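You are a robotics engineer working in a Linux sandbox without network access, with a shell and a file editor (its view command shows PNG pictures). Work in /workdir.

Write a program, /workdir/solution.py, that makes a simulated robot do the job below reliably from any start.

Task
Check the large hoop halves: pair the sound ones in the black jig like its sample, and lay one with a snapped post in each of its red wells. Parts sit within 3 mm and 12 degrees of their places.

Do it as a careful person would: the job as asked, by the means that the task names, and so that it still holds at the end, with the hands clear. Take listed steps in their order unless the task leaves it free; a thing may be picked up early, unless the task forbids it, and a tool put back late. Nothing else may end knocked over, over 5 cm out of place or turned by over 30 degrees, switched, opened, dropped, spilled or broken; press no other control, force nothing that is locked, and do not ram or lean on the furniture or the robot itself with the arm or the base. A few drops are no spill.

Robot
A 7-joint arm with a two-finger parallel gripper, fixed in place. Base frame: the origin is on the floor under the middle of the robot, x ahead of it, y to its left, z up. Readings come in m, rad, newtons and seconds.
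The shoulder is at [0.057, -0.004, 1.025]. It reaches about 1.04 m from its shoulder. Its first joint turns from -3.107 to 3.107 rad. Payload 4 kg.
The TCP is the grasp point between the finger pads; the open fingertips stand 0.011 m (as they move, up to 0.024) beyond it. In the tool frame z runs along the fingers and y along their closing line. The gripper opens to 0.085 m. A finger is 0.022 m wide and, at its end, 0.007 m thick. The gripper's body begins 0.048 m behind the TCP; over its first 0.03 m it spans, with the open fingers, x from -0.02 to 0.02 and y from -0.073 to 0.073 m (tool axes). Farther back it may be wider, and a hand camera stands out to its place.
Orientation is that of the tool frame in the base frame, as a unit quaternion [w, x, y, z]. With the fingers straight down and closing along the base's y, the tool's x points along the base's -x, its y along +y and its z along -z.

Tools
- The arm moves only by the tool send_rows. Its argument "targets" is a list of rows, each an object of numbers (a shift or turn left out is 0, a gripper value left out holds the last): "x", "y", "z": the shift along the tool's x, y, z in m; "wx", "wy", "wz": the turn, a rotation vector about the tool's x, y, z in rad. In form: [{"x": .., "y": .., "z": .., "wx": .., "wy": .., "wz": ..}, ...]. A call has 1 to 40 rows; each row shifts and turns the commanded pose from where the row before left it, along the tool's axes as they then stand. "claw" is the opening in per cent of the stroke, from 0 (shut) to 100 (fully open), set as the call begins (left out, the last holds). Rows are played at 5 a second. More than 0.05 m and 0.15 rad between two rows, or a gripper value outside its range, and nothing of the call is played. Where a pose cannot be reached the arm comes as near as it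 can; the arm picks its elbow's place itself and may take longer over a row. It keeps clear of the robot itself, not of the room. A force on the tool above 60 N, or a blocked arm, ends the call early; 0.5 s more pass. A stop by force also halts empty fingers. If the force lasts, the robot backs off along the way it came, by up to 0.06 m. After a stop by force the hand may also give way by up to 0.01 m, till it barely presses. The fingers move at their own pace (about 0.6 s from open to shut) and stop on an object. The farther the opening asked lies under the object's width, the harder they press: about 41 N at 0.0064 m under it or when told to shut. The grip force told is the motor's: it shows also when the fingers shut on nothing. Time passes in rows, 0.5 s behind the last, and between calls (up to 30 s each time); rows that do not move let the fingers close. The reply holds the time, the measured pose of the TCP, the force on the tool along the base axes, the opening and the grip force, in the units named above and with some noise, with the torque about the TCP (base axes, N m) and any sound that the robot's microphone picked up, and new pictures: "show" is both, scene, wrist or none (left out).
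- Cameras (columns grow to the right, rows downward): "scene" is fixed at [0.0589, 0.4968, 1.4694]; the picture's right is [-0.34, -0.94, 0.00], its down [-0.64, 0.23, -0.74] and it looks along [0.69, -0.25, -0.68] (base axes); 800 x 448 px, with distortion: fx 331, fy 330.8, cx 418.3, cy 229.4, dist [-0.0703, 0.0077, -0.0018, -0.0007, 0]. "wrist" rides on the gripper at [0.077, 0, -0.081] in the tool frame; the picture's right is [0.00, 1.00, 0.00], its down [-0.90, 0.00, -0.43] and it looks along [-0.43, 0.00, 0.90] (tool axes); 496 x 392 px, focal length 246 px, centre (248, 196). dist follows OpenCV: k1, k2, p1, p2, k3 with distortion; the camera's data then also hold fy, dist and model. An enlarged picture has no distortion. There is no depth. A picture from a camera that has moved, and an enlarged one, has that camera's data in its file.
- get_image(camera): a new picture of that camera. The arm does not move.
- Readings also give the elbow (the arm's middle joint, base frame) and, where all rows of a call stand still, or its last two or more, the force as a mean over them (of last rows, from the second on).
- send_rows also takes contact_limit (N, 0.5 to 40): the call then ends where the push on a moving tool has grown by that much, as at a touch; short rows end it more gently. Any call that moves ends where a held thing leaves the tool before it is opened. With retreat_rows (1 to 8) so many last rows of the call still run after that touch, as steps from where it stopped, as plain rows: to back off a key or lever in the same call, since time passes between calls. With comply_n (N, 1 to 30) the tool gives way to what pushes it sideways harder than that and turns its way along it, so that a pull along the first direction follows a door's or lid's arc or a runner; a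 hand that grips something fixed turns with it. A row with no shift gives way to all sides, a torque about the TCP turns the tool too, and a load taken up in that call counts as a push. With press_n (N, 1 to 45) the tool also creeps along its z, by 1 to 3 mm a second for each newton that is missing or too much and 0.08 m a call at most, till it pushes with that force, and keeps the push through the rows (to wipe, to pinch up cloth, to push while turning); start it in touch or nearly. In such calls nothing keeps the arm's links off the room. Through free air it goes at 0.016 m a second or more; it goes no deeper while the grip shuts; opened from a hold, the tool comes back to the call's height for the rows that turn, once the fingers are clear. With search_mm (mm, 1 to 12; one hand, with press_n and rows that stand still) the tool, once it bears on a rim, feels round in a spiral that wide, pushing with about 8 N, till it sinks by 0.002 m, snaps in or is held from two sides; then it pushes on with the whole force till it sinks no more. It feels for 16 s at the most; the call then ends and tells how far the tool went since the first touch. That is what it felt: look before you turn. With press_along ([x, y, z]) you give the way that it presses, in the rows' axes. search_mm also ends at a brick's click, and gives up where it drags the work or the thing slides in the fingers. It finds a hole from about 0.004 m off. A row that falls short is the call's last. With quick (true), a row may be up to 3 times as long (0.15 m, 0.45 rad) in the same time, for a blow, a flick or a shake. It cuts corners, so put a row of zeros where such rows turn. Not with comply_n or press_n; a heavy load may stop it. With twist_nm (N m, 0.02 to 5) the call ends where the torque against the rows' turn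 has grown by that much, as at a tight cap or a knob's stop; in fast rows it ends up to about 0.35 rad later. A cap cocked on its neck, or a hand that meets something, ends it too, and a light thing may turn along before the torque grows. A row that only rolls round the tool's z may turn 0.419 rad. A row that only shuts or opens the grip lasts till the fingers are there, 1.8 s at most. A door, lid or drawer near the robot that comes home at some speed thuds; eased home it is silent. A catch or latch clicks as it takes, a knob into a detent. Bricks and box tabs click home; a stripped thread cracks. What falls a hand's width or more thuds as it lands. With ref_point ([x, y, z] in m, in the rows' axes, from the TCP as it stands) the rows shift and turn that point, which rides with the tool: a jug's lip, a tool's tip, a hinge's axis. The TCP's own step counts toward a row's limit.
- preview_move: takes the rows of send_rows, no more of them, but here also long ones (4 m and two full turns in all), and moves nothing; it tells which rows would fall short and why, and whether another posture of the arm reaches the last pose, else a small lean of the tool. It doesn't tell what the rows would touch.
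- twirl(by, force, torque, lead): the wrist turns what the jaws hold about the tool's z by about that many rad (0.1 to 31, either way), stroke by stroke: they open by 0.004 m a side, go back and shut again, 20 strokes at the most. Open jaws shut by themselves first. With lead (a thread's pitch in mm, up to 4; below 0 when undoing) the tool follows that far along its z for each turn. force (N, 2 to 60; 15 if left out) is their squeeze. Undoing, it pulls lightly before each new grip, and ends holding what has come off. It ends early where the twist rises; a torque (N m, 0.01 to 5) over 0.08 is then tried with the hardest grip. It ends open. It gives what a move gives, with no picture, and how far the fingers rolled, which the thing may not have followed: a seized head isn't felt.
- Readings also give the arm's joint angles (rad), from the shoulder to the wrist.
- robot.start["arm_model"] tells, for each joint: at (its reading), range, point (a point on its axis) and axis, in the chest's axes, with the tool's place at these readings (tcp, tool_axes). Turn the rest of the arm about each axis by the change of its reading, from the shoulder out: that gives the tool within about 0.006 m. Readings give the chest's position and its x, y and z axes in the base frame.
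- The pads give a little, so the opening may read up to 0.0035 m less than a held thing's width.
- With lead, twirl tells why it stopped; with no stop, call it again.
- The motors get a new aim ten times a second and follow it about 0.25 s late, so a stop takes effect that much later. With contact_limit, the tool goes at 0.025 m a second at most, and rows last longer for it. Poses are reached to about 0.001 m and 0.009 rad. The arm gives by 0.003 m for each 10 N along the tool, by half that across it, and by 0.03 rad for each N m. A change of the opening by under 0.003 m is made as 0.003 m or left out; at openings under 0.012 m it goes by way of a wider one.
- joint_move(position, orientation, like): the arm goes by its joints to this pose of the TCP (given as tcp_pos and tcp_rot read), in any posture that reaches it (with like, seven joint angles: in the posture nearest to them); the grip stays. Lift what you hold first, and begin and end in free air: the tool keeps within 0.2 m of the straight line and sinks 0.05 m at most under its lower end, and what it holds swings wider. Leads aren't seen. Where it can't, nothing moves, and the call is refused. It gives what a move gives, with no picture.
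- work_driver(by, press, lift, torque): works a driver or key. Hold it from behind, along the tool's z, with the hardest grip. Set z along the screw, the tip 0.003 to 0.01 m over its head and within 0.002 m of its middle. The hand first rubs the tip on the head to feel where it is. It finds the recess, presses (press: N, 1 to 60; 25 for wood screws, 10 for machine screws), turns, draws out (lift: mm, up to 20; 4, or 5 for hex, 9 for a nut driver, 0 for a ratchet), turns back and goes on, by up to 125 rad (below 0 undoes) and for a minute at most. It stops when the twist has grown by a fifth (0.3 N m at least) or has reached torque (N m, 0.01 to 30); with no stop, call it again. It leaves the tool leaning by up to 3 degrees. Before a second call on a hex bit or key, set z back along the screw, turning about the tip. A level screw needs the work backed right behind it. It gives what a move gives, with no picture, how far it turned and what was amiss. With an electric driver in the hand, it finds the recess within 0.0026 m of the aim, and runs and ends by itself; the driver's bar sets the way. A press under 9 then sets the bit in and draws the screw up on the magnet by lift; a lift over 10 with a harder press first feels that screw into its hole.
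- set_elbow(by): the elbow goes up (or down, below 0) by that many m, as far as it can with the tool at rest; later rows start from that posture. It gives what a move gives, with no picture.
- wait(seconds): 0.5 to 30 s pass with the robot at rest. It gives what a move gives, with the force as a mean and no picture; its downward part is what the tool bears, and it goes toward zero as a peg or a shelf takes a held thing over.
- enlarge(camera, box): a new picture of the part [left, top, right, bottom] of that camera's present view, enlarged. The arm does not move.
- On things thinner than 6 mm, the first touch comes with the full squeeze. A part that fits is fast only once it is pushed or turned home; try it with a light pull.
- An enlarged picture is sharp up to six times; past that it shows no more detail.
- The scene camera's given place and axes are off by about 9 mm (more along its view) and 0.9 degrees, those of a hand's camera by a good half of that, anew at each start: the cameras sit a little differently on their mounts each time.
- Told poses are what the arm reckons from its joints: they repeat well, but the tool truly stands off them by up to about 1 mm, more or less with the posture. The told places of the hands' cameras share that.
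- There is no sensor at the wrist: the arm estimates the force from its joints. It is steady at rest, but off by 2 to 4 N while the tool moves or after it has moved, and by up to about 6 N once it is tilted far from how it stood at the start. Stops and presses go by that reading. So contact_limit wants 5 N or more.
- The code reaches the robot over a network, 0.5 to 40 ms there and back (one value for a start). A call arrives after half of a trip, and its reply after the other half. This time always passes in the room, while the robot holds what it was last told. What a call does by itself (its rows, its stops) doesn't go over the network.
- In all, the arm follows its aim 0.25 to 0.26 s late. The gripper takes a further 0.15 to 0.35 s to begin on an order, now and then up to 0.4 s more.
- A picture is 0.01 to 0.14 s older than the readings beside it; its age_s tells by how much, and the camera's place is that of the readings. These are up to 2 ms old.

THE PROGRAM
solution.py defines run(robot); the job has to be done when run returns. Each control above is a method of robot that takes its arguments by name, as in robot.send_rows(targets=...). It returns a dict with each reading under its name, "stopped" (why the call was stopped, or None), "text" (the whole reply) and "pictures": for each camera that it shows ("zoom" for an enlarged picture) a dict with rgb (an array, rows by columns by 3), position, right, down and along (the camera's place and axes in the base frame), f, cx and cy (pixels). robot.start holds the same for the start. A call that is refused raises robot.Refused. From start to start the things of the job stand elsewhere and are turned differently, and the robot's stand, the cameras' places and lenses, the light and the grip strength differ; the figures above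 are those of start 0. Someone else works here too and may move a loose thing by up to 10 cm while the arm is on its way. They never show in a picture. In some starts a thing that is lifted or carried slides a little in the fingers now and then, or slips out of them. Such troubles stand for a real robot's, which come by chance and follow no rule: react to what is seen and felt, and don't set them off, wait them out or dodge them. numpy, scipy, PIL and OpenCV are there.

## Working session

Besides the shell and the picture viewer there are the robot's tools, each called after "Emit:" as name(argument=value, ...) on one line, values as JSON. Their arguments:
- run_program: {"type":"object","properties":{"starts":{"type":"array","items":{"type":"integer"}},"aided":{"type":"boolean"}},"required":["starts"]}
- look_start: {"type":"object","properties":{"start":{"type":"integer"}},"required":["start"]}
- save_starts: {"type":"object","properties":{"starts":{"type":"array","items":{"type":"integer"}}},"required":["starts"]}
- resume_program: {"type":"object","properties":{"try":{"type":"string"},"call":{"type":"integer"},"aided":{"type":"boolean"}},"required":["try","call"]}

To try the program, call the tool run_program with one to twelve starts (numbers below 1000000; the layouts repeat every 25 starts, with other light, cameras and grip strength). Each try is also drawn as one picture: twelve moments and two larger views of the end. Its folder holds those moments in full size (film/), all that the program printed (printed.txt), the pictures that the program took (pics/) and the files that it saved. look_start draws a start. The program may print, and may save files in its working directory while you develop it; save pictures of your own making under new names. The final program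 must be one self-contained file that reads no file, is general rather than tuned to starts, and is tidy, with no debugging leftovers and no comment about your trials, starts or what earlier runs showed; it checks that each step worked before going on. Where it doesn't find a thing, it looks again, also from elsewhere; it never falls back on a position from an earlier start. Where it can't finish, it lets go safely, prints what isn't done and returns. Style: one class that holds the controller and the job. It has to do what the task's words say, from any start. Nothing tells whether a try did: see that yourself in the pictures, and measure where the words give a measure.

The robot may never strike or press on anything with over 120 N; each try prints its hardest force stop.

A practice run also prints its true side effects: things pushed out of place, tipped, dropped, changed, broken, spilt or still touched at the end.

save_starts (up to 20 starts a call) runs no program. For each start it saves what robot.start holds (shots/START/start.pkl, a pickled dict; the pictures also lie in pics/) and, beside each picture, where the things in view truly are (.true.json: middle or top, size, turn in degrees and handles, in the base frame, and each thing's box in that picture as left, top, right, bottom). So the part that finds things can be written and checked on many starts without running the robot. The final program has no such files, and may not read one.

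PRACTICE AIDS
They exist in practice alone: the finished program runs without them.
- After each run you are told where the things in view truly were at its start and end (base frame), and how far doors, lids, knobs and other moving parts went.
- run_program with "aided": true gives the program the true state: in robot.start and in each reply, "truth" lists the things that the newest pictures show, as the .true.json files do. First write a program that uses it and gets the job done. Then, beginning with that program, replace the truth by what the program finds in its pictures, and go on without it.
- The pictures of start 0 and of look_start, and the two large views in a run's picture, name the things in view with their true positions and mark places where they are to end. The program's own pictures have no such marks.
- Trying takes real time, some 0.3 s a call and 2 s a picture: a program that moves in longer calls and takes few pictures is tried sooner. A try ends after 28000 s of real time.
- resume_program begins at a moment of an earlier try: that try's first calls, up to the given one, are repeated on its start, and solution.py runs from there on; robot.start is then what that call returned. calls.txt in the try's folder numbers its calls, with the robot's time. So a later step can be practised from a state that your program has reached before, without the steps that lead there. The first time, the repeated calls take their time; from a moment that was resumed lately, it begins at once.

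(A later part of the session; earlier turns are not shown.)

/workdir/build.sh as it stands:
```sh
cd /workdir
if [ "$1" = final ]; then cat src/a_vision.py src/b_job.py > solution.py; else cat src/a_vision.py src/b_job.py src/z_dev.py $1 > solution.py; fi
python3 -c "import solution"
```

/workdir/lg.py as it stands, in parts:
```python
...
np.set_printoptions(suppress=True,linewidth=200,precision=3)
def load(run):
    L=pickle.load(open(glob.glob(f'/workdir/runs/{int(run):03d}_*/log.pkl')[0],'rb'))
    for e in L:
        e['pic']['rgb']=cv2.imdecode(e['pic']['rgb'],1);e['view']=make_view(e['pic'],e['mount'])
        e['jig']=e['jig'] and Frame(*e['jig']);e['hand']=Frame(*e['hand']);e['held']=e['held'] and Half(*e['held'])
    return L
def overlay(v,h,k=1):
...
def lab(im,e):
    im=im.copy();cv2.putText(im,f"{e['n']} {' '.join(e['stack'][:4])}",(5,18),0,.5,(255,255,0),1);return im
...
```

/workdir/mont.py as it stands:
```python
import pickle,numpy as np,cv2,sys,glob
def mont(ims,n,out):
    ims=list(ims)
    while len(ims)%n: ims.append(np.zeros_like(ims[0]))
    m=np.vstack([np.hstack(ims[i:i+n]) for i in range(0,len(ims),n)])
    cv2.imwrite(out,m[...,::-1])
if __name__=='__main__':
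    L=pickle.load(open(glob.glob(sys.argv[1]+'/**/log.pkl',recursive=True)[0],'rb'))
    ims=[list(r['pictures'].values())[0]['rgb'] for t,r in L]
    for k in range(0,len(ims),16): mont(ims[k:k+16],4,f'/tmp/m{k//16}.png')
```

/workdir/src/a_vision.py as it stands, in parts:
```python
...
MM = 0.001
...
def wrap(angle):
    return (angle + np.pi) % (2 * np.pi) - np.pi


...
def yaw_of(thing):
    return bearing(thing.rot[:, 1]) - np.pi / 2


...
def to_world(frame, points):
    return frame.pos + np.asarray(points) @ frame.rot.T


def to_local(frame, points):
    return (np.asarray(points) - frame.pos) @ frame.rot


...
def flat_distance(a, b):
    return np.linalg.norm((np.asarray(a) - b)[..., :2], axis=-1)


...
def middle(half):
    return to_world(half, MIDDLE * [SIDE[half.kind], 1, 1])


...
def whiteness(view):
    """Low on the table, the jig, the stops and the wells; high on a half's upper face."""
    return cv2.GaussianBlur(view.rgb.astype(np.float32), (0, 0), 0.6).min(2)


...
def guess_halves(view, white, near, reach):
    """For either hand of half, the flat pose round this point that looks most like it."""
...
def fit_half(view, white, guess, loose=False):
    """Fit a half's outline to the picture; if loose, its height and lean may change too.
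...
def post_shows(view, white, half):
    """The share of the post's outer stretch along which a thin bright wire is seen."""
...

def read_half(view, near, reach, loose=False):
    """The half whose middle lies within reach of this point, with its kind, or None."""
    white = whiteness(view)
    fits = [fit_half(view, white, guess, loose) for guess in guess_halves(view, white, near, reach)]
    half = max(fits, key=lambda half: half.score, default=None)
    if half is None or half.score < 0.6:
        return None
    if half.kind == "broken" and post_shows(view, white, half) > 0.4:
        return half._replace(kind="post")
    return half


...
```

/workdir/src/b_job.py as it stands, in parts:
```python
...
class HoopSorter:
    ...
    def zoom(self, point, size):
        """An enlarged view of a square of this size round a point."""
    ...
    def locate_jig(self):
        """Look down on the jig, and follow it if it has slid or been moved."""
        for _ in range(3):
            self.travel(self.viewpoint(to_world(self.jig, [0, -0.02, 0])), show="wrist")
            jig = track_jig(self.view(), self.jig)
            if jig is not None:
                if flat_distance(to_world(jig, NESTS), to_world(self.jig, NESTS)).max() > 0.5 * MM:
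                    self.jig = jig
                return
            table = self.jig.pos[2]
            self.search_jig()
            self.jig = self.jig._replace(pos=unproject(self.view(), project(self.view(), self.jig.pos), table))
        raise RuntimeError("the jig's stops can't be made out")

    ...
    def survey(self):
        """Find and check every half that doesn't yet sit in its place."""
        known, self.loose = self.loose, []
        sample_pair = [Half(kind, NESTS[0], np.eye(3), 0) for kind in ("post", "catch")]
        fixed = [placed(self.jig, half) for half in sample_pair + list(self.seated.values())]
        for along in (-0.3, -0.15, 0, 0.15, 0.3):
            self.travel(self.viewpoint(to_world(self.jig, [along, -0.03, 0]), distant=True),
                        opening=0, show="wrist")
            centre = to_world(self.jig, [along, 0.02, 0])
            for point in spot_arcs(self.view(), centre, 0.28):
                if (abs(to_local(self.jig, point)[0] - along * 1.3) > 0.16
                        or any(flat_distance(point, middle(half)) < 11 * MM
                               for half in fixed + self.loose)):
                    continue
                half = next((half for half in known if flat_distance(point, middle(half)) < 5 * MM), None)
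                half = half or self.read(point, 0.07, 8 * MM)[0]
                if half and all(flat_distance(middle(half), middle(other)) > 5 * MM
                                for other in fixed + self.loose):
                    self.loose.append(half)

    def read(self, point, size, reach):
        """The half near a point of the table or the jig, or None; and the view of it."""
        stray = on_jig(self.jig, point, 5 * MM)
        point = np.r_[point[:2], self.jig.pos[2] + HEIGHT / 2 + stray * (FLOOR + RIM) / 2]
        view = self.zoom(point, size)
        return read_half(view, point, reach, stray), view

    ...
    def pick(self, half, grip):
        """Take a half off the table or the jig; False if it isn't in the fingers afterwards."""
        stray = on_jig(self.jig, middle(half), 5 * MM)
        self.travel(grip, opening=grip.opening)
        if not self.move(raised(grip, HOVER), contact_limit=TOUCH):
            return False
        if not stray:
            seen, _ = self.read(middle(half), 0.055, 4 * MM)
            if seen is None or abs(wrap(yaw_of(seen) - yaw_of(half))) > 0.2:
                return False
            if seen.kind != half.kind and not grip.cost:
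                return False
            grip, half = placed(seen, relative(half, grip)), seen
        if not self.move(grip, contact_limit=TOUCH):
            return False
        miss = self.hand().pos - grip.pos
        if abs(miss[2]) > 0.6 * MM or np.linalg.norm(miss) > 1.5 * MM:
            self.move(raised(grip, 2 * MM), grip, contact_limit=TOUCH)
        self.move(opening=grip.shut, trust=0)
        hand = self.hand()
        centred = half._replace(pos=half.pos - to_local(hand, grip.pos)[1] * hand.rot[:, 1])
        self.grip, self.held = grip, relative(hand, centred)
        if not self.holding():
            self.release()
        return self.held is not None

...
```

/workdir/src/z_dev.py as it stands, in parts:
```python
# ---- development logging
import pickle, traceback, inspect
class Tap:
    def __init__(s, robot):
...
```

Emit:
run_program(starts=[1,3,5], aided=true)

```text
start 1: the program ran to its end; ended at 487 s after 350 calls; force stops 0; side effects: none; picture: runs/009_start1/film.png
truly, at the start (base frame, m): black pairing jig middle [0.675, 0.0, 0.767], turned -90.0 degrees; post half middle [0.529, 0.236, 0.764], turned 154.0 degrees; beaded catch half middle [0.568, 0.001, 0.764], turned 90.0 degrees; post half middle [0.59, 0.216, 0.764], turned 105.0 degrees; broken hoop half middle [0.587, 0.109, 0.764], turned -11.0 degrees; beaded catch half middle [0.663, 0.348, 0.764], turned -135.0 degrees; post half middle [0.722, 0.334, 0.764], turned 172.0 degrees; beaded catch half middle [0.633, 0.267, 0.764], turned -167.0 degrees; post half middle [0.532, 0.167, 0.764], turned -130.0 degrees; beaded catch half middle [0.602, -0.265, 0.764], turned -97.0 degrees; post half middle [0.545, -0.339, 0.764], turned -142.0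 degrees; beaded catch half middle [0.543, -0.087, 0.764], turned -14.0 degrees; post half middle [0.641, -0.205, 0.764], turned 156.0 degrees; beaded catch half middle [0.781, -0.211, 0.764], turned -91.0 degrees; broken hoop half middle [0.568, -0.196, 0.764], turned 169.0 degrees; post half middle [0.621, -0.34, 0.764], turned 128.0 degrees
truly, at the end (base frame, m): black pairing jig middle [0.675, 0.0, 0.767], turned -90.0 degrees; post half middle [0.693, 0.008, 0.77], turned -91.0 degrees; beaded catch half middle [0.692, -0.005, 0.77], turned -90.0 degrees; post half middle [0.693, -0.042, 0.77], turned -91.0 degrees; broken hoop half middle [0.646, -0.105, 0.771], turned -91.0 degrees; beaded catch half middle [0.644, -0.005, 0.77], turned -89.0 degrees; post half middle [0.645, -0.042, 0.77], turned -92.0 degrees; beaded catch half middle [0.645, 0.096, 0.77], turned -89.0 degrees; post half middle [0.694, 0.057, 0.77], turned -91.0 degrees; beaded catch half middle [0.693, -0.055, 0.77], turned -89.0 degrees; post half middle [0.646, 0.108, 0.77], turned -91.0 degrees; beaded catch half middle [0.693, 0.045, 0.77], turned -89.0 degrees; post half middle [0.646, 0.057, 0.77], turned -91.0 degrees; beaded catch half middle [0.645, -0.054, 0.77], turned -89.0 degrees; broken hoop half middle [0.694, -0.105, 0.771], turned -90.0 degrees; post half middle [0.645, 0.007, 0.77], turned -91.0 degrees
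.196, 0.764] 169.0 0
[314 450]  pick 0.0283 29.0 z 3.4
[316 454]  held [-0.41  0.06] -0.8 0.76 0.0283 jig [674.51  -0.02] -90.15 781.2 | T broken [0.694, -0.105, 0.782] -90.0 1
[320 458]  insert True 1 4 [-0.21 -0.01  2.2 ] 0.2 [-0.9, -0.9, 1.8]
[321 459]  drift [-0.   0.1  0.1] 105.0
[323 460]  sits 14 [0.03 0.22] 0.2 0.89 | T broken [0.694, -0.105, 0.771] -90.0 0
[324 464]  jig [0.15 0.12 0.  ] 0.03 8
[324 464] HANDLE 15 broken [584.9 108.4 763.7] yaw -11.5 sc 0.91
[326 465]  read broken [585.6 108.2 763.7] yaw -11.5 sc 0.91 | T broken [0.587, 0.109, 0.764] -11.0 0
[329 470]  read broken [585.8 108.6 763.7] yaw -11.5 sc 0.96 | T broken [0.587, 0.109, 0.764] -11.0 0
[332 474]  pick 0.0283 29.4 z 3.5
[334 477]  held [-0.18  0.64] 0.7 0.74 0.0283 jig [674.51  -0.02] -90.15 781.9 | T broken [0.645, -0.106, 0.782] -90.0 1
[336 479]  insert True 1 2 [0.13 0.09 2.6 ] -0.0 [-0.9, -0.7, 2.0]
[337 480]  drift [ 0.07  0.01 -0.  ] -77.0
[339 481]  sits 15 [-0.35 -0.23] -0.2 0.93 | T broken [0.646, -0.105, 0.771] -91.0 0
[340 485]  jig [0.19 0.02 0.  ] -0.04 8
[341 486]  jig [-0.03 -0.07  0.  ] 0.02 8
[342 486]  sits 0 [ 0.83 -0.03] -0.8 0.77 | T post h [0.694, 0.057, 0.77] -91.0 0
[342 486]  sits 1 [ 0.9 -0.4] 0.3 0.91 | T beaded [0.693, 0.045, 0.77] -89.0 0
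[343 486]  sits 2 [-0.07 -0.58] -0.2 0.79 | T post h [0.693, 0.008, 0.77] -91.0 0
[343 486]  sits 3 [ 0.8 -0.8] 0.3 0.94 | T beaded [0.692, -0.005, 0.77] -90.0 0
[344 486]  sits 4 [ 0.12 -0.16] -0.5 0.71 | T post h [0.693, -0.042, 0.77] -91.0 0
[344 486]  sits 5 [-0.05 -0.18] 1.1 0.97 | T beaded [0.693, -0.055, 0.77] -89.0 0
[345 486]  sits 6 [-0.15  0.38] -0.8 0.87 | T post h [0.646, 0.108, 0.77] -91.0 0
[345 486]  sits 7 [-0.41 -0.1 ] 0.4 0.92 | T beaded [0.645, 0.096, 0.77] -89.0 0
[346 486]  sits 8 [0.25 0.23] -0.8 0.81 | T post h [0.646, 0.057, 0.77] -91.0 0
[346 486]  sits 9 [-0.18 -0.63] 1.3 0.91 | T post h [0.646, 0.057, 0.77] -91.0 0
[347 486]  sits 10 [ 0.66 -0.19] -0.3 0.81 | T post h [0.645, 0.007, 0.77] -91.0 0
[347 486]  sits 11 [ 0.41 -0.76] 0.6 0.95 | T beaded [0.644, -0.005, 0.77] -89.0 0
[348 486]  sits 12 [-0.14 -0.47] -1.5 0.77 | T post h [0.645, -0.042, 0.77] -92.0 0
[348 486]  sits 13 [-0.48 -0.18] 0.6 0.97 | T beaded [0.645, -0.054, 0.77] -89.0 0
[349 486]  sits 14 [ 0.13 -1.15] 0.3 0.9 | T broken [0.694, -0.105, 0.771] -90.0 0
[350 486]  sits 15 [ 0.85 -0.91] -0.8 0.9 | T broken [0.646, -0.105, 0.771] -91.0 0
[350 486] INSPECT lost set() [ 0.6745 -0.      0.7599]
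All halves are in place.

start 3: the program ran to its end; ended at 519 s after 381 calls; force stops 0; side effects: none; picture: runs/009_start3/film.png
truly, at the start (base frame, m): black pairing jig middle [0.725, -0.05, 0.767], turned -90.0 degrees; post half middle [0.616, 0.012, 0.764], turned 91.0 degrees; beaded catch half middle [0.639, 0.116, 0.764], turned 81.0 degrees; post half middle [0.676, 0.33, 0.764], turned -115.0 degrees; broken hoop half middle [0.657, 0.183, 0.764], turned 81.0 degrees; beaded catch half middle [0.569, -0.082, 0.764], turned 24.0 degrees; post half middle [0.709, 0.157, 0.764], turned 123.0 degrees; beaded catch half middle [0.69, 0.269, 0.764], turned 17.0 degrees; post half middle [0.562, 0.119, 0.764], turned 80.0 degrees; beaded catch half middle [0.705, -0.355, 0.764], turned -54.0 degrees; post half middle [0.601, -0.229, 0.764], turned -62.0 degrees; beaded catch half middle [0.893, -0.265, 0.764], turned -24.0 degrees; post half middle [0.682, -0.259, 0.764], turned 62.0 degrees; beaded catch half middle [0.569, -0.285, 0.764], turned -151.0 degrees; broken hoop half middle [0.644, -0.324, 0.764], turned -85.0 degrees; post half middle [0.588, -0.165, 0.764], turned -86.0 degrees
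truly, at the end (base frame, m): black pairing jig middle [0.725, -0.05, 0.767], turned -90.0 degrees; post half middle [0.744, 0.008, 0.77], turned -91.0 degrees; beaded catch half middle [0.743, -0.104, 0.77], turned -90.0 degrees; post half middle [0.696, 0.008, 0.77], turned -91.0 degrees; broken hoop half middle [0.745, -0.155, 0.771], turned -90.0 degrees; beaded catch half middle [0.743, -0.004, 0.77], turned -90.0 degrees; post half middle [0.744, -0.092, 0.77], turned -91.0 degrees; beaded catch half middle [0.694, 0.045, 0.77], turned -91.0 degrees; post half middle [0.562, 0.119, 0.764], turned 80.0 degrees; beaded catch half middle [0.695, -0.004, 0.77], turned -89.0 degrees; post half middle [0.744, -0.042, 0.77], turned -92.0 degrees; post half middle [0.695, 0.057, 0.77], turned -92.0 degrees; beaded catch half middle [0.743, -0.054, 0.77], turned -90.0 degrees; broken hoop half middle [0.696, -0.155, 0.771], turned -92.0 degrees; post half middle [0.603, -0.085, 0.764], turned -64.0 degrees; broken parts tray middle [0.86, -0.135, 0.77], turned 86.0 degrees
 | T broken [0.696, -0.155, 0.771] -92.0 0
[342 478] INSPECT lost set() [ 0.725  -0.0494  0.7598]
[355 495] SURVEY {'post': 0, 'broken': 0, 'catch': 2} open ['p', 'c', 'p', 'c'] [1.0, 1.0]
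[356 499]  jig [-0.02 -0.03  0.  ] 0.01 8
[357 499]  sits 0 [-0.58  0.74] -0.2 0.8 | T post h [0.744, 0.008, 0.77] -91.0 0
[357 499]  sits 1 [-0.48  0.17] -0.1 0.92 | T beaded [0.743, -0.004, 0.77] -90.0 0
[358 499]  sits 2 [0.14 0.75] -1.9 0.83 | T post h [0.744, -0.042, 0.77] -92.0 0
[358 499]  sits 3 [-0.42  0.33] 0.1 0.92 | T beaded [0.743, -0.054, 0.77] -90.0 0
[359 499]  sits 4 [-0.26  0.61] -0.4 0.8 | T post h [0.744, -0.092, 0.77] -91.0 0
[359 499]  sits 5 [-0.39  0.04] 0.6 0.97 | T beaded [0.743, -0.104, 0.77] -90.0 0
[360 499]  sits 6 [ 0.26 -0.42] -1.4 0.8 | T post h [0.695, 0.057, 0.77] -92.0 0
[360 499]  sits 7 [ 0.48 -0.64] -0.8 0.94 | T beaded [0.694, 0.045, 0.77] -91.0 0
[361 499]  sits 8 [-0.24  0.34] -0.5 0.79 | T post h [0.696, 0.008, 0.77] -91.0 0
[361 499]  sits 9 [-0.66 -0.11] 0.6 0.94 | T beaded [0.695, -0.004, 0.77] -89.0 0
[362 499]  sits 14 [0.48 0.56] -0.5 0.91 | T broken [0.745, -0.155, 0.771] -90.0 0
[363 499]  sits 15 [ 0.29 -0.16] -1.9 0.93 | T broken [0.696, -0.155, 0.771] -92.0 0
[363 499] INSPECT lost set() [ 0.725  -0.0494  0.7598]
[373 515] SURVEY {'post': 0, 'broken': 0, 'catch': 2} open ['p', 'c', 'p', 'c'] [1.0, 1.0]
[374 518]  jig [-0.16  0.04  0.  ] 0.02 8
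[375 518]  sits 0 [-0.38  0.56] -0.2 0.8 | T post h [0.744, 0.008, 0.77] -91.0 0
[375 518]  sits 1 [-0.32 -0.01] -0.0 0.92 | T beaded [0.743, -0.004, 0.77] -90.0 0
[376 518]  sits 2 [0.06 0.62] -2.3 0.8 | T post h [0.744, -0.042, 0.77] -92.0 0
[376 518]  sits 3 [-0.51  0.14] 0.4 0.89 | T beaded [0.743, -0.054, 0.77] -90.0 0
[377 518]  sits 4 [-0.35  0.58] -0.7 0.8 | T post h [0.744, -0.092, 0.77] -91.0 0
[377 518]  sits 5 [-0.49 -0.01] 0.6 0.97 | T beaded [0.743, -0.104, 0.77] -90.0 0
[378 518]  sits 6 [ 0.18 -0.4 ] -1.4 0.79 | T post h [0.695, 0.057, 0.77] -92.0 0
[378 518]  sits 7 [ 0.4  -0.63] -0.8 0.94 | T beaded [0.694, 0.045, 0.77] -91.0 0
[379 518]  sits 8 [-0.32  0.35] -0.4 0.81 | T post h [0.696, 0.008, 0.77] -91.0 0
[379 518]  sits 9 [-0.73 -0.1 ] 0.6 0.95 | T beaded [0.695, -0.004, 0.77] -89.0 0
[380 518]  sits 14 [0.46 0.58] -0.5 0.9 | T broken [0.745, -0.155, 0.771] -90.0 0
[381 518]  sits 15 [ 0.25 -0.13] -1.9 0.94 | T broken [0.696, -0.155, 0.771] -92.0 0
[381 518] INSPECT lost set() [ 0.725  -0.0494  0.7598]
Not done, still to be placed: post, catch, post, catch

start 5: the program ran to its end; ended at 590 s after 402 calls; force stops 0; side effects: none; picture: runs/009_start5/film.png
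truly, at the start (base frame, m): black pairing jig middle [0.625, 0.3, 0.767], turned -90.0 degrees; post half middle [0.55, 0.133, 0.764], turned -127.0 degrees; beaded catch half middle [0.623, 0.533, 0.764], turned -38.0 degrees; post half middle [0.449, 0.544, 0.764], turned 168.0 degrees; broken hoop half middle [0.511, 0.64, 0.764], turned 56.0 degrees; beaded catch half middle [0.548, 0.478, 0.764], turned -51.0 degrees; post half middle [0.446, 0.409, 0.764], turned -50.0 degrees; beaded catch half middle [0.499, 0.432, 0.764], turned -19.0 degrees; post half middle [0.662, 0.67, 0.764], turned 133.0 degrees; beaded catch half middle [0.544, 0.005, 0.764], turned 14.0 degrees; post half middle [0.65, 0.054, 0.764], turned 111.0 degrees; beaded catch half middle [0.635, -0.011, 0.764], turned 35.0 degrees; post half middle [0.483, -0.056, 0.764], turned 110.0 degrees; beaded catch half middle [0.471, 0.094, 0.764], turned 152.0 degrees; broken hoop half middle [0.495, 0.167, 0.764], turned -3.0 degrees; post half middle [0.714, 0.024, 0.764], turned 132.0 degrees
truly, at the end (base frame, m): black pairing jig middle [0.625, 0.3, 0.767], turned -90.0 degrees; post half middle [0.643, 0.308, 0.77], turned -91.0 degrees; beaded catch half middle [0.595, 0.296, 0.77], turned -90.0 degrees; post half middle [0.595, 0.308, 0.77], turned -91.0 degrees; broken hoop half middle [0.511, 0.64, 0.764], turned 56.0 degrees; beaded catch half middle [0.595, 0.345, 0.77], turned -91.0 degrees; post half middle [0.644, 0.257, 0.77], turned -92.0 degrees; beaded catch half middle [0.643, 0.245, 0.77], turned -89.0 degrees; post half middle [0.662, 0.67, 0.764], turned 133.0 degrees; beaded catch half middle [0.643, 0.345, 0.77], turned -90.0 degrees; post half middle [0.596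, 0.408, 0.77], turned -91.0 degrees; beaded catch half middle [0.643, 0.296, 0.77], turned -90.0 degrees; post half middle [0.643, 0.357, 0.77], turned -91.0 degrees; beaded catch half middle [0.471, 0.094, 0.764], turned 152.0 degrees; broken hoop half middle [0.495, 0.167, 0.764], turned -3.0 degrees; post half middle [0.596, 0.357, 0.77], turned -92.0 degrees
5, 0.77] -90.0 0
[377 559]  sits 2 [-0.63  0.27] -1.0 0.73 | T post h [0.643, 0.308, 0.77] -91.0 0
[377 559]  sits 3 [-0.83 -0.08] 0.4 0.95 | T beaded [0.643, 0.296, 0.77] -90.0 0
[378 559]  sits 4 [0.05 1.02] -1.3 0.77 | T post h [0.644, 0.257, 0.77] -92.0 0
[378 559]  sits 5 [-0.36  0.06] 0.9 0.92 | T beaded [0.643, 0.245, 0.77] -89.0 0
[379 559]  sits 6 [-0.97  0.41] -0.9 0.84 | T post h [0.596, 0.408, 0.77] -91.0 0
[379 559]  sits 7 [-0.86 -0.06] -0.8 0.92 | T post h [0.596, 0.408, 0.77] -91.0 0
[380 559]  sits 8 [-0.17  1.14] -1.7 0.83 | T post h [0.596, 0.357, 0.77] -92.0 0
[380 559]  sits 9 [-0.27  0.27] -0.9 0.92 | T beaded [0.595, 0.345, 0.77] -91.0 0
[381 559]  sits 10 [-0.38  0.11] -1.4 0.76 | T post h [0.595, 0.308, 0.77] -91.0 0
[381 559]  sits 11 [-0.86  0.03] -0.3 0.98 | T beaded [0.595, 0.296, 0.77] -90.0 0
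[381 559] INSPECT lost set() [0.6245 0.2994 0.7604]
[388 573] SURVEY {'post': 1, 'broken': 2, 'catch': 0} open ['p', 'c', 'b', 'b'] [0.91, 0.91, 0.96]
[388 573] HANDLE 12 post [663.9 668.7 764.2] yaw 133.1 sc 0.91
[390 578]  read post [664.1 667.7 764.2] yaw 133.2 sc 0.93 | T post h [0.662, 0.67, 0.764] 133.0 0
[390 578]  GRIP (2.8, array([0.67, 0.8 , 0.  ]), 0.019) r 0.902
[395 586]  read catch [664.  666.5 764.2] yaw -29.7 sc 0.77 | T post h [0.662, 0.67, 0.764] 133.0 0
[395 586]  PICKFAIL 0.0189 0.1 z 30.1
[395 586] SETBACK
[396 590]  jig [0.39 0.02 0.  ] -0.03 7
[397 590]  sits 0 [-0.24  0.07] -0.8 0.81 | T post h [0.643, 0.357, 0.77] -91.0 0
[397 590]  sits 1 [-0.3   0.49] -0.1 0.94 | T beaded [0.643, 0.345, 0.77] -90.0 0
[398 590]  sits 2 [-0.66 -0.06] -0.9 0.71 | T post h [0.643, 0.308, 0.77] -91.0 0
[398 590]  sits 3 [-0.93 -0.41] 0.4 0.97 | T beaded [0.643, 0.296, 0.77] -90.0 0
[399 590]  sits 4 [0.03 0.7 ] -1.3 0.79 | T post h [0.644, 0.257, 0.77] -92.0 0
[399 590]  sits 5 [-0.36 -0.27] 1.0 0.92 | T beaded [0.643, 0.245, 0.77] -89.0 0
[400 590]  sits 6 [-1.13 -0.02] -1.0 0.84 | T post h [0.596, 0.408, 0.77] -91.0 0
[400 590]  sits 7 [-0.98 -0.5 ] -0.8 0.92 | T post h [0.596, 0.408, 0.77] -91.0 0
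[401 590]  sits 8 [-0.29  0.66] -1.7 0.83 | T post h [0.596, 0.357, 0.77] -92.0 0
[401 590]  sits 9 [-0.37 -0.19] -1.0 0.92 | T beaded [0.595, 0.345, 0.77] -91.0 0
[402 590]  sits 10 [-0.48 -0.17] -1.3 0.74 | T post h [0.595, 0.308, 0.77] -91.0 0
[402 590]  sits 11 [-0.93 -0.26] -0.2 0.98 | T beaded [0.595, 0.296, 0.77] -90.0 0
[402 590] INSPECT lost set() [0.6245 0.2994 0.7604]
Not done, still to be placed: post, catch, broken, broken
```

```bash
cd /workdir; cat > ev.sh <<'E'
for d in /workdir/runs/$(printf %03d $1)_start${2:-*}; do echo "== $d"; f=$d/dev.txt; [ -f $f ] || f=$d/printed.txt; grep -E 'calib|SURVEY|GRIP|FAIL|INSERT|EMPTY|JIGMOVED|!!|lost \{|Trace|Error|Stopped|Not done|All halves' $f | sed -E "s/open \[[^]]*\]//" | cut -c1-${W:-190} | head -n ${N:-22}; done
E
sh ev.sh 9; grep drift runs/009_start*/printed.txt | awk '{$1="";$2="";print}' | tr '\n' ';' | cut -c1-1800
```

```text
== /workdir/runs/009_start1
[8 30] calib True [ 0.0031 -0.0059  0.0204 -0.0003  0.0002  0.0073] [ 0.6745 -0.      0.7599] -90.15
[31 49] SURVEY {'post': 7, 'broken': 2, 'catch': 7}  [0.86, 0.87, 0.89, 0.89]
[244 354]  GRIP (1.55, array([0.1 , 0.55, 0.  ]), 0.038) r 0.738
[274 395]  GRIP (2.55, array([-0.36,  0.55,  0.  ]), 0.019) r 0.748
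All halves are in place.
== /workdir/runs/009_start3
[8 30] calib True [-0.0027  0.0036  0.01   -0.0006  0.0074  0.003 ] [ 0.725  -0.0494  0.7598] -89.93
[34 50] SURVEY {'post': 6, 'broken': 2, 'catch': 7}  [0.9, 0.91, 0.91, 0.91]
[39 59]  PICKFAIL 0.038 0.0 z 22.6
[51 77] SURVEY {'post': 5, 'broken': 2, 'catch': 7}  [0.9, 0.91, 0.91, 0.91]
[192 301]  GRIP (1.55, array([-1.18,  0.55, -0.  ]), 0.038) r 0.731
[276 414] SURVEY {'post': 0, 'broken': 0, 'catch': 2}  [1.0, 1.0]
[295 434] SURVEY {'post': 0, 'broken': 0, 'catch': 2}  [1.0, 1.0]
[315 455] SURVEY {'post': 0, 'broken': 0, 'catch': 2}  [1.0, 1.0]
[334 475] SURVEY {'post': 0, 'broken': 0, 'catch': 2}  [1.0, 1.0]
[355 495] SURVEY {'post': 0, 'broken': 0, 'catch': 2}  [1.0, 1.0]
[373 515] SURVEY {'post': 0, 'broken': 0, 'catch': 2}  [1.0, 1.0]
Not done, still to be placed: post, catch, post, catch
== /workdir/runs/009_start5
[8 31] calib True [0.0025 0.0005 0.0148 0.0041 0.0038 0.0005] [0.6247 0.2997 0.7604] -90.13
[30 50] SURVEY {'post': 7, 'broken': 2, 'catch': 6}  [0.87, 0.89, 0.89, 0.91]
[102 154]  GRIP (1.5, array([ 0.86, -0.  ,  0.  ]), 0.019) r 0.564
[146 217]  JIGMOVED [-0.38  0.31  0.  ] -0.02 7
[178 269]  JIGMOVED [ 0.48 -0.18  0.  ] -0.06 6
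[209 313]  JIGMOVED [-0.51 -0.33  0.  ] -0.05 7
[228 340]  JIGMOVED [0.41 0.25 0.  ] 0.1 7
[230 342]  GRIP (2.55, array([ 0.56,  0.55, -0.  ]), 0.019) r 0.778
[261 385]  GRIP (2.8, array([0.66, 0.8 , 0.  ]), 0.019) r 0.902
[266 393]  PICKFAIL 0.0189 0.1 z 28.8
[280 412] SURVEY {'post': 1, 'broken': 2, 'catch': 0}  [0.91, 0.94, 0.96]
[282 418]  GRIP (2.8, array([0.66, 0.8 , 0.  ]), 0.019) r 0.901
[287 426]  PICKFAIL 0.0189 0.0 z 29.9
[302 444] SURVEY {'post': 1, 'broken': 2, 'catch': 0}  [0.91, 0.94, 0.96]
[304 450]  GRIP (2.8, array([0.67, 0.8 , 0.  ]), 0.019) r 0.903
[309 458]  PICKFAIL 0.0189 0.0 z 30.0
[325 476] SURVEY {'post': 1, 'broken': 2, 'catch': 0}  [0.91, 0.94, 0.96]
[327 482]  GRIP (2.8, array([0.67, 0.8 , 0.  ]), 0.019) r 0.904
[332 490]  PICKFAIL 0.0189 0.0 z 29.1
[346 509] SURVEY {'post': 1, 'broken': 2, 'catch': 0}  [0.91, 0.91, 0.96]
[348 514]  GRIP (2.8, array([0.66, 0.8 , 0.  ]), 0.019) r 0.902
[353 523]  PICKFAIL 0.0189 0.1 z 29.2
  drift [ 0.2 -0.1 0.6] 103.0;  drift [0. 0. 0.] -104.0;  drift [0. 0. 0.] 103.0;  drift [-0. 0.1 0.2] -103.0;  drift [ 0. -0.1 0. ] 103.0;  drift [0. 0. 0.1] -104.0;  drift [-0.27 -0.02 -0. ] 103.0;  drift [-0. -0. 0.] 76.0;  drift [0. 0. 0.1] 103.0;  drift [-0. 0.1 0.2] -105.0;  drift [-0.1 0.1 0.1] 103.0;  drift [0. 0. 0.] 77.0;  drift [0. 0. 0.] 4.0;  drift [-0. 0.1 0. ] 103.0;  drift [ 0.25 -0.86 -1.02] -24.0;  drift [-0.17 1.16 0.1 ] -105.0;  drift [-0. 0.1 0.1] 105.0;  drift [ 0.07 0.01 -0. ] -77.0;  drift [0. 0. 0.1] 103.0;  drift [ 0.21 -0.32 -0.5 ] -104.0;  drift [0. 0. 0.1] -77.0;  drift [-0.1 0. 0.1] 76.0;  drift [ 0.44 -0.28 -0.1 ] 103.0;  drift [0. 0. 0.1] -104.0;  drift [ 0.05 -0.02 0. ] 103.0;  drift [0. 0.1 0.2] -105.0;  drift [-0.06 -0.03 -0.1 ] 103.0;  drift [ 0.1 -0.38 -0.02] -64.0;  drift [-0.1 -0.32 -0.2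 ] -104.0;  drift [0. 0. 0.] -76.0;  drift [ 0. -0. -0.1] -76.0;  drift [ 0. -0. -0.] 103.0;  drift [0. 0. 0.] -104.0;  drift [-0. -0. 0.1] 104.0;  drift [0. 0. 0.] -104.0;  drift [ 0.04 -0.14 0. ] 41.0;  drift [ 0.2 0.1 -0.8] -77.0;  drift [0. 0. 0.1] -105.0;  drift [-0.9 -0.1 0. ] 103.0;  drift [-0.2 -0.1 -0.5] -104.0;  drift [-0.36 0.39 0.4 ] 103.0;  drift [-0.15 -0.24 -0.8 ] 76.0;  drift [ 0. -0.1 0. ] 103.0;  drift [ 0.15 0.23 -2.11] 32.0;  drift [0.04 0.13 0.2 ] 76.0;
```

```bash
cd /workdir && sed -n 1,12p runs/009_start3/printed.txt | cut -c1-200; sed -n 1,4p runs/009_start5/printed.txt | cut -c1-200; sed -i "s|def load(run):|def load(run):\n    run,_,st=str(run).partition(':')|; s|{int(run):03d}_\*/|{int(run):03d}_start{st or \"*\"}/|" lg.py; cat > t6.py <<'E'
from lg import *
ims=[]
for run in sys.argv[1:]:
  for e in load(run):
    if 'read' in e['stack']:
        v=e['view'];w=whiteness(v);P=e['point']
        reach={'survey':8,'pick':4}.get(e['stack'][-1],6)*MM
        fits=[fit_half(v,w,g) for g in guess_halves(v,w,P,reach)]
        h=max(fits,key=lambda h:h.score)
        T=[t for t in e['truth'] if 'half' in t['name'] and flat_distance(t['centre'],P)<.015]
        if h.score<.8 and (T or h.score>.45) and e['n']<270:
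            print(run,e['n'],e['stack'],[round(f.score,2) for f in fits],P,T and T[0]['centre']);ims.append(lab(overlay(v,h),e))
mont(ims[:12],3,'/tmp/m.png')
E
python3 t6.py 9:3 9:5
```

```text
[8 30] calib True [-0.0027  0.0036  0.01   -0.0006  0.0074  0.003 ] [ 0.725  -0.0494  0.7598] -89.93
[34 50] SURVEY {'post': 6, 'broken': 2, 'catch': 7} open ['p', 'c', 'p', 'c', 'p', 'c', 'p', 'c', 'p', 'c', 'p', 'c', 'p', 'c', 'b', 'b'] [0.9, 0.91, 0.91, 0.91]
[34 50] HANDLE 0 post [ 587.  -162.7  763.6] yaw -86.1 sc 0.91
[36 54]  read post [ 586.8 -162.6  763.6] yaw -86.3 sc 0.96 | T post h [0.588, -0.165, 0.764] -86.0 0
[39 59]  read None | T none
[39 59]  PICKFAIL 0.038 0.0 z 22.6
[39 59] SETBACK
[40 62]  jig [ 0.05 -0.08  0.  ] -0.03 8
[40 62] INSPECT lost set() [ 0.725  -0.0494  0.7598]
[51 77] SURVEY {'post': 5, 'broken': 2, 'catch': 7} open ['p', 'c', 'p', 'c', 'p', 'c', 'p', 'c', 'p', 'c', 'p', 'c', 'p', 'c', 'b', 'b'] [0.9, 0.91, 0.91, 0.91]
[51 77] HANDLE 0 post [617.4  10.4 763.6] yaw 90.8 sc 0.93
[53 81]  read post [617.5  10.5 763.6] yaw 90.8 sc 1.00 | T post h [0.616, 0.012, 0.764] 91.0 0
[8 31] calib True [0.0025 0.0005 0.0148 0.0041 0.0038 0.0005] [0.6247 0.2997 0.7604] -90.13
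[30 50] SURVEY {'post': 7, 'broken': 2, 'catch': 6} open ['p', 'c', 'p', 'c', 'p', 'c', 'p', 'c', 'p', 'c', 'p', 'c', 'p', 'c', 'b', 'b'] [0.87, 0.89, 0.89, 0.91]
[30 50] HANDLE 0 post [484.7 -56.9 764.2] yaw 109.9 sc 0.91
[32 54]  read post [484.6 -57.6 764.2] yaw 109.8 sc 0.89 | T post h [0.483, -0.056, 0.764] 110.0 0
9:5 266 ['read', 'read', 'pick', 'pick'] [np.float64(0.49), np.float64(0.77)] [0.665 0.668 0.764] [0.662, 0.67, 0.764]
```

View /tmp/m.png

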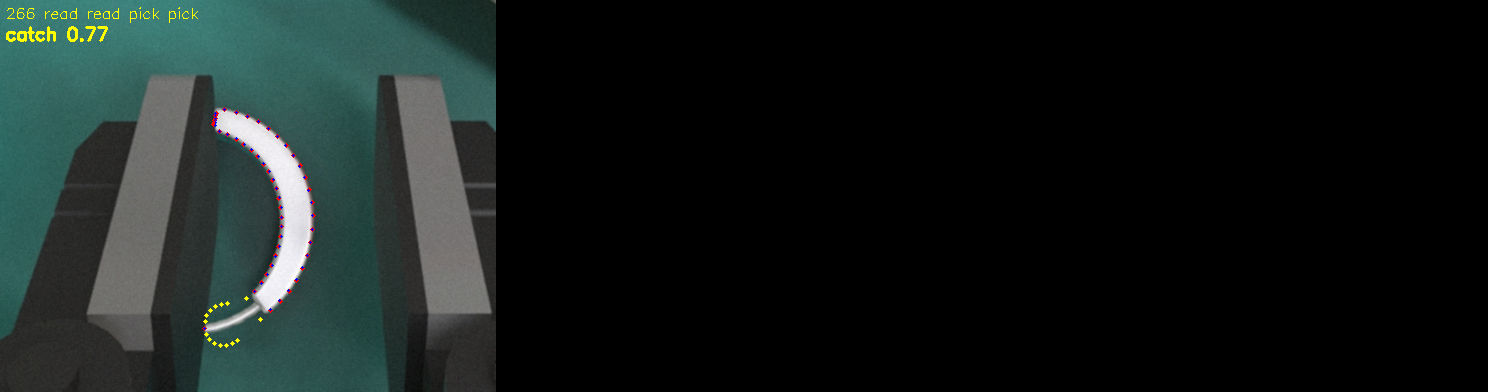

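```bash
cd /workdir && python3 - <<'E'
s=open('src/b_job.py').read()
s=s.replace('''            seen, _ = self.read(middle(half), 0.055, 4 * MM)
            if seen is None or abs(wrap(yaw_of(seen) - yaw_of(half))) > 0.2:
                return False
            if seen.kind != half.kind and not grip.cost:
                return False
''','''            view = self.zoom(middle(half), 0.055)
            white = whiteness(view)
            seen = fit_half(view, white, half)
            if seen.score < 0.5 or (not grip.cost and kind_of(view, white, seen) != half.kind):
                return False
''')
s=s.replace('''to_world(self.jig, [along, -0.03, 0]), distant=True)''','''to_world(self.jig, [along, -0.06, 0]), distant=True)''')
s=s.replace('''                if (abs(to_local(self.jig, point)[0] - along * 1.3) > 0.16
                        or any(flat_distance(point, middle(half)) < 11 * MM
                               for half in fixed + self.loose)):
''','''                if any(flat_distance(point, middle(half)) < 11 * MM for half in fixed + self.loose):
''').replace("centre, 0.28)","centre, 0.26)")
s=s.replace(".max() > 0.5 * MM",".max() > 0.8 * MM")
open('src/b_job.py','w').write(s)
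s=open('src/a_vision.py').read()
s=s.replace('''    if half.kind == "broken" and post_shows(view, white, half) > 0.4:
        return half._replace(kind="post")
    return half
''','''    return half._replace(kind=kind_of(view, white, half))
''').replace('''def read_half(''','''def kind_of(view, white, half):
    if half.kind == "catch":
        return "catch"
    return "post" if post_shows(view, white, half) > 0.4 else "broken"


def read_half(''')
open('src/a_vision.py','w').write(s)
s=open('src/z_dev.py').read()
s=s.replace('''import pickle, traceback, inspect
''','''import pickle, traceback, inspect, builtins
def print(*a):
    with open('dev.txt','a') as f: builtins.print(*a,file=f)
    if str(a[0])[:4] in ('Not ','All ','Stop','Trac'): builtins.print(*a)
''')
open('src/z_dev.py','w').write(s)
E
sh build.sh
```

```text
(no output)
```

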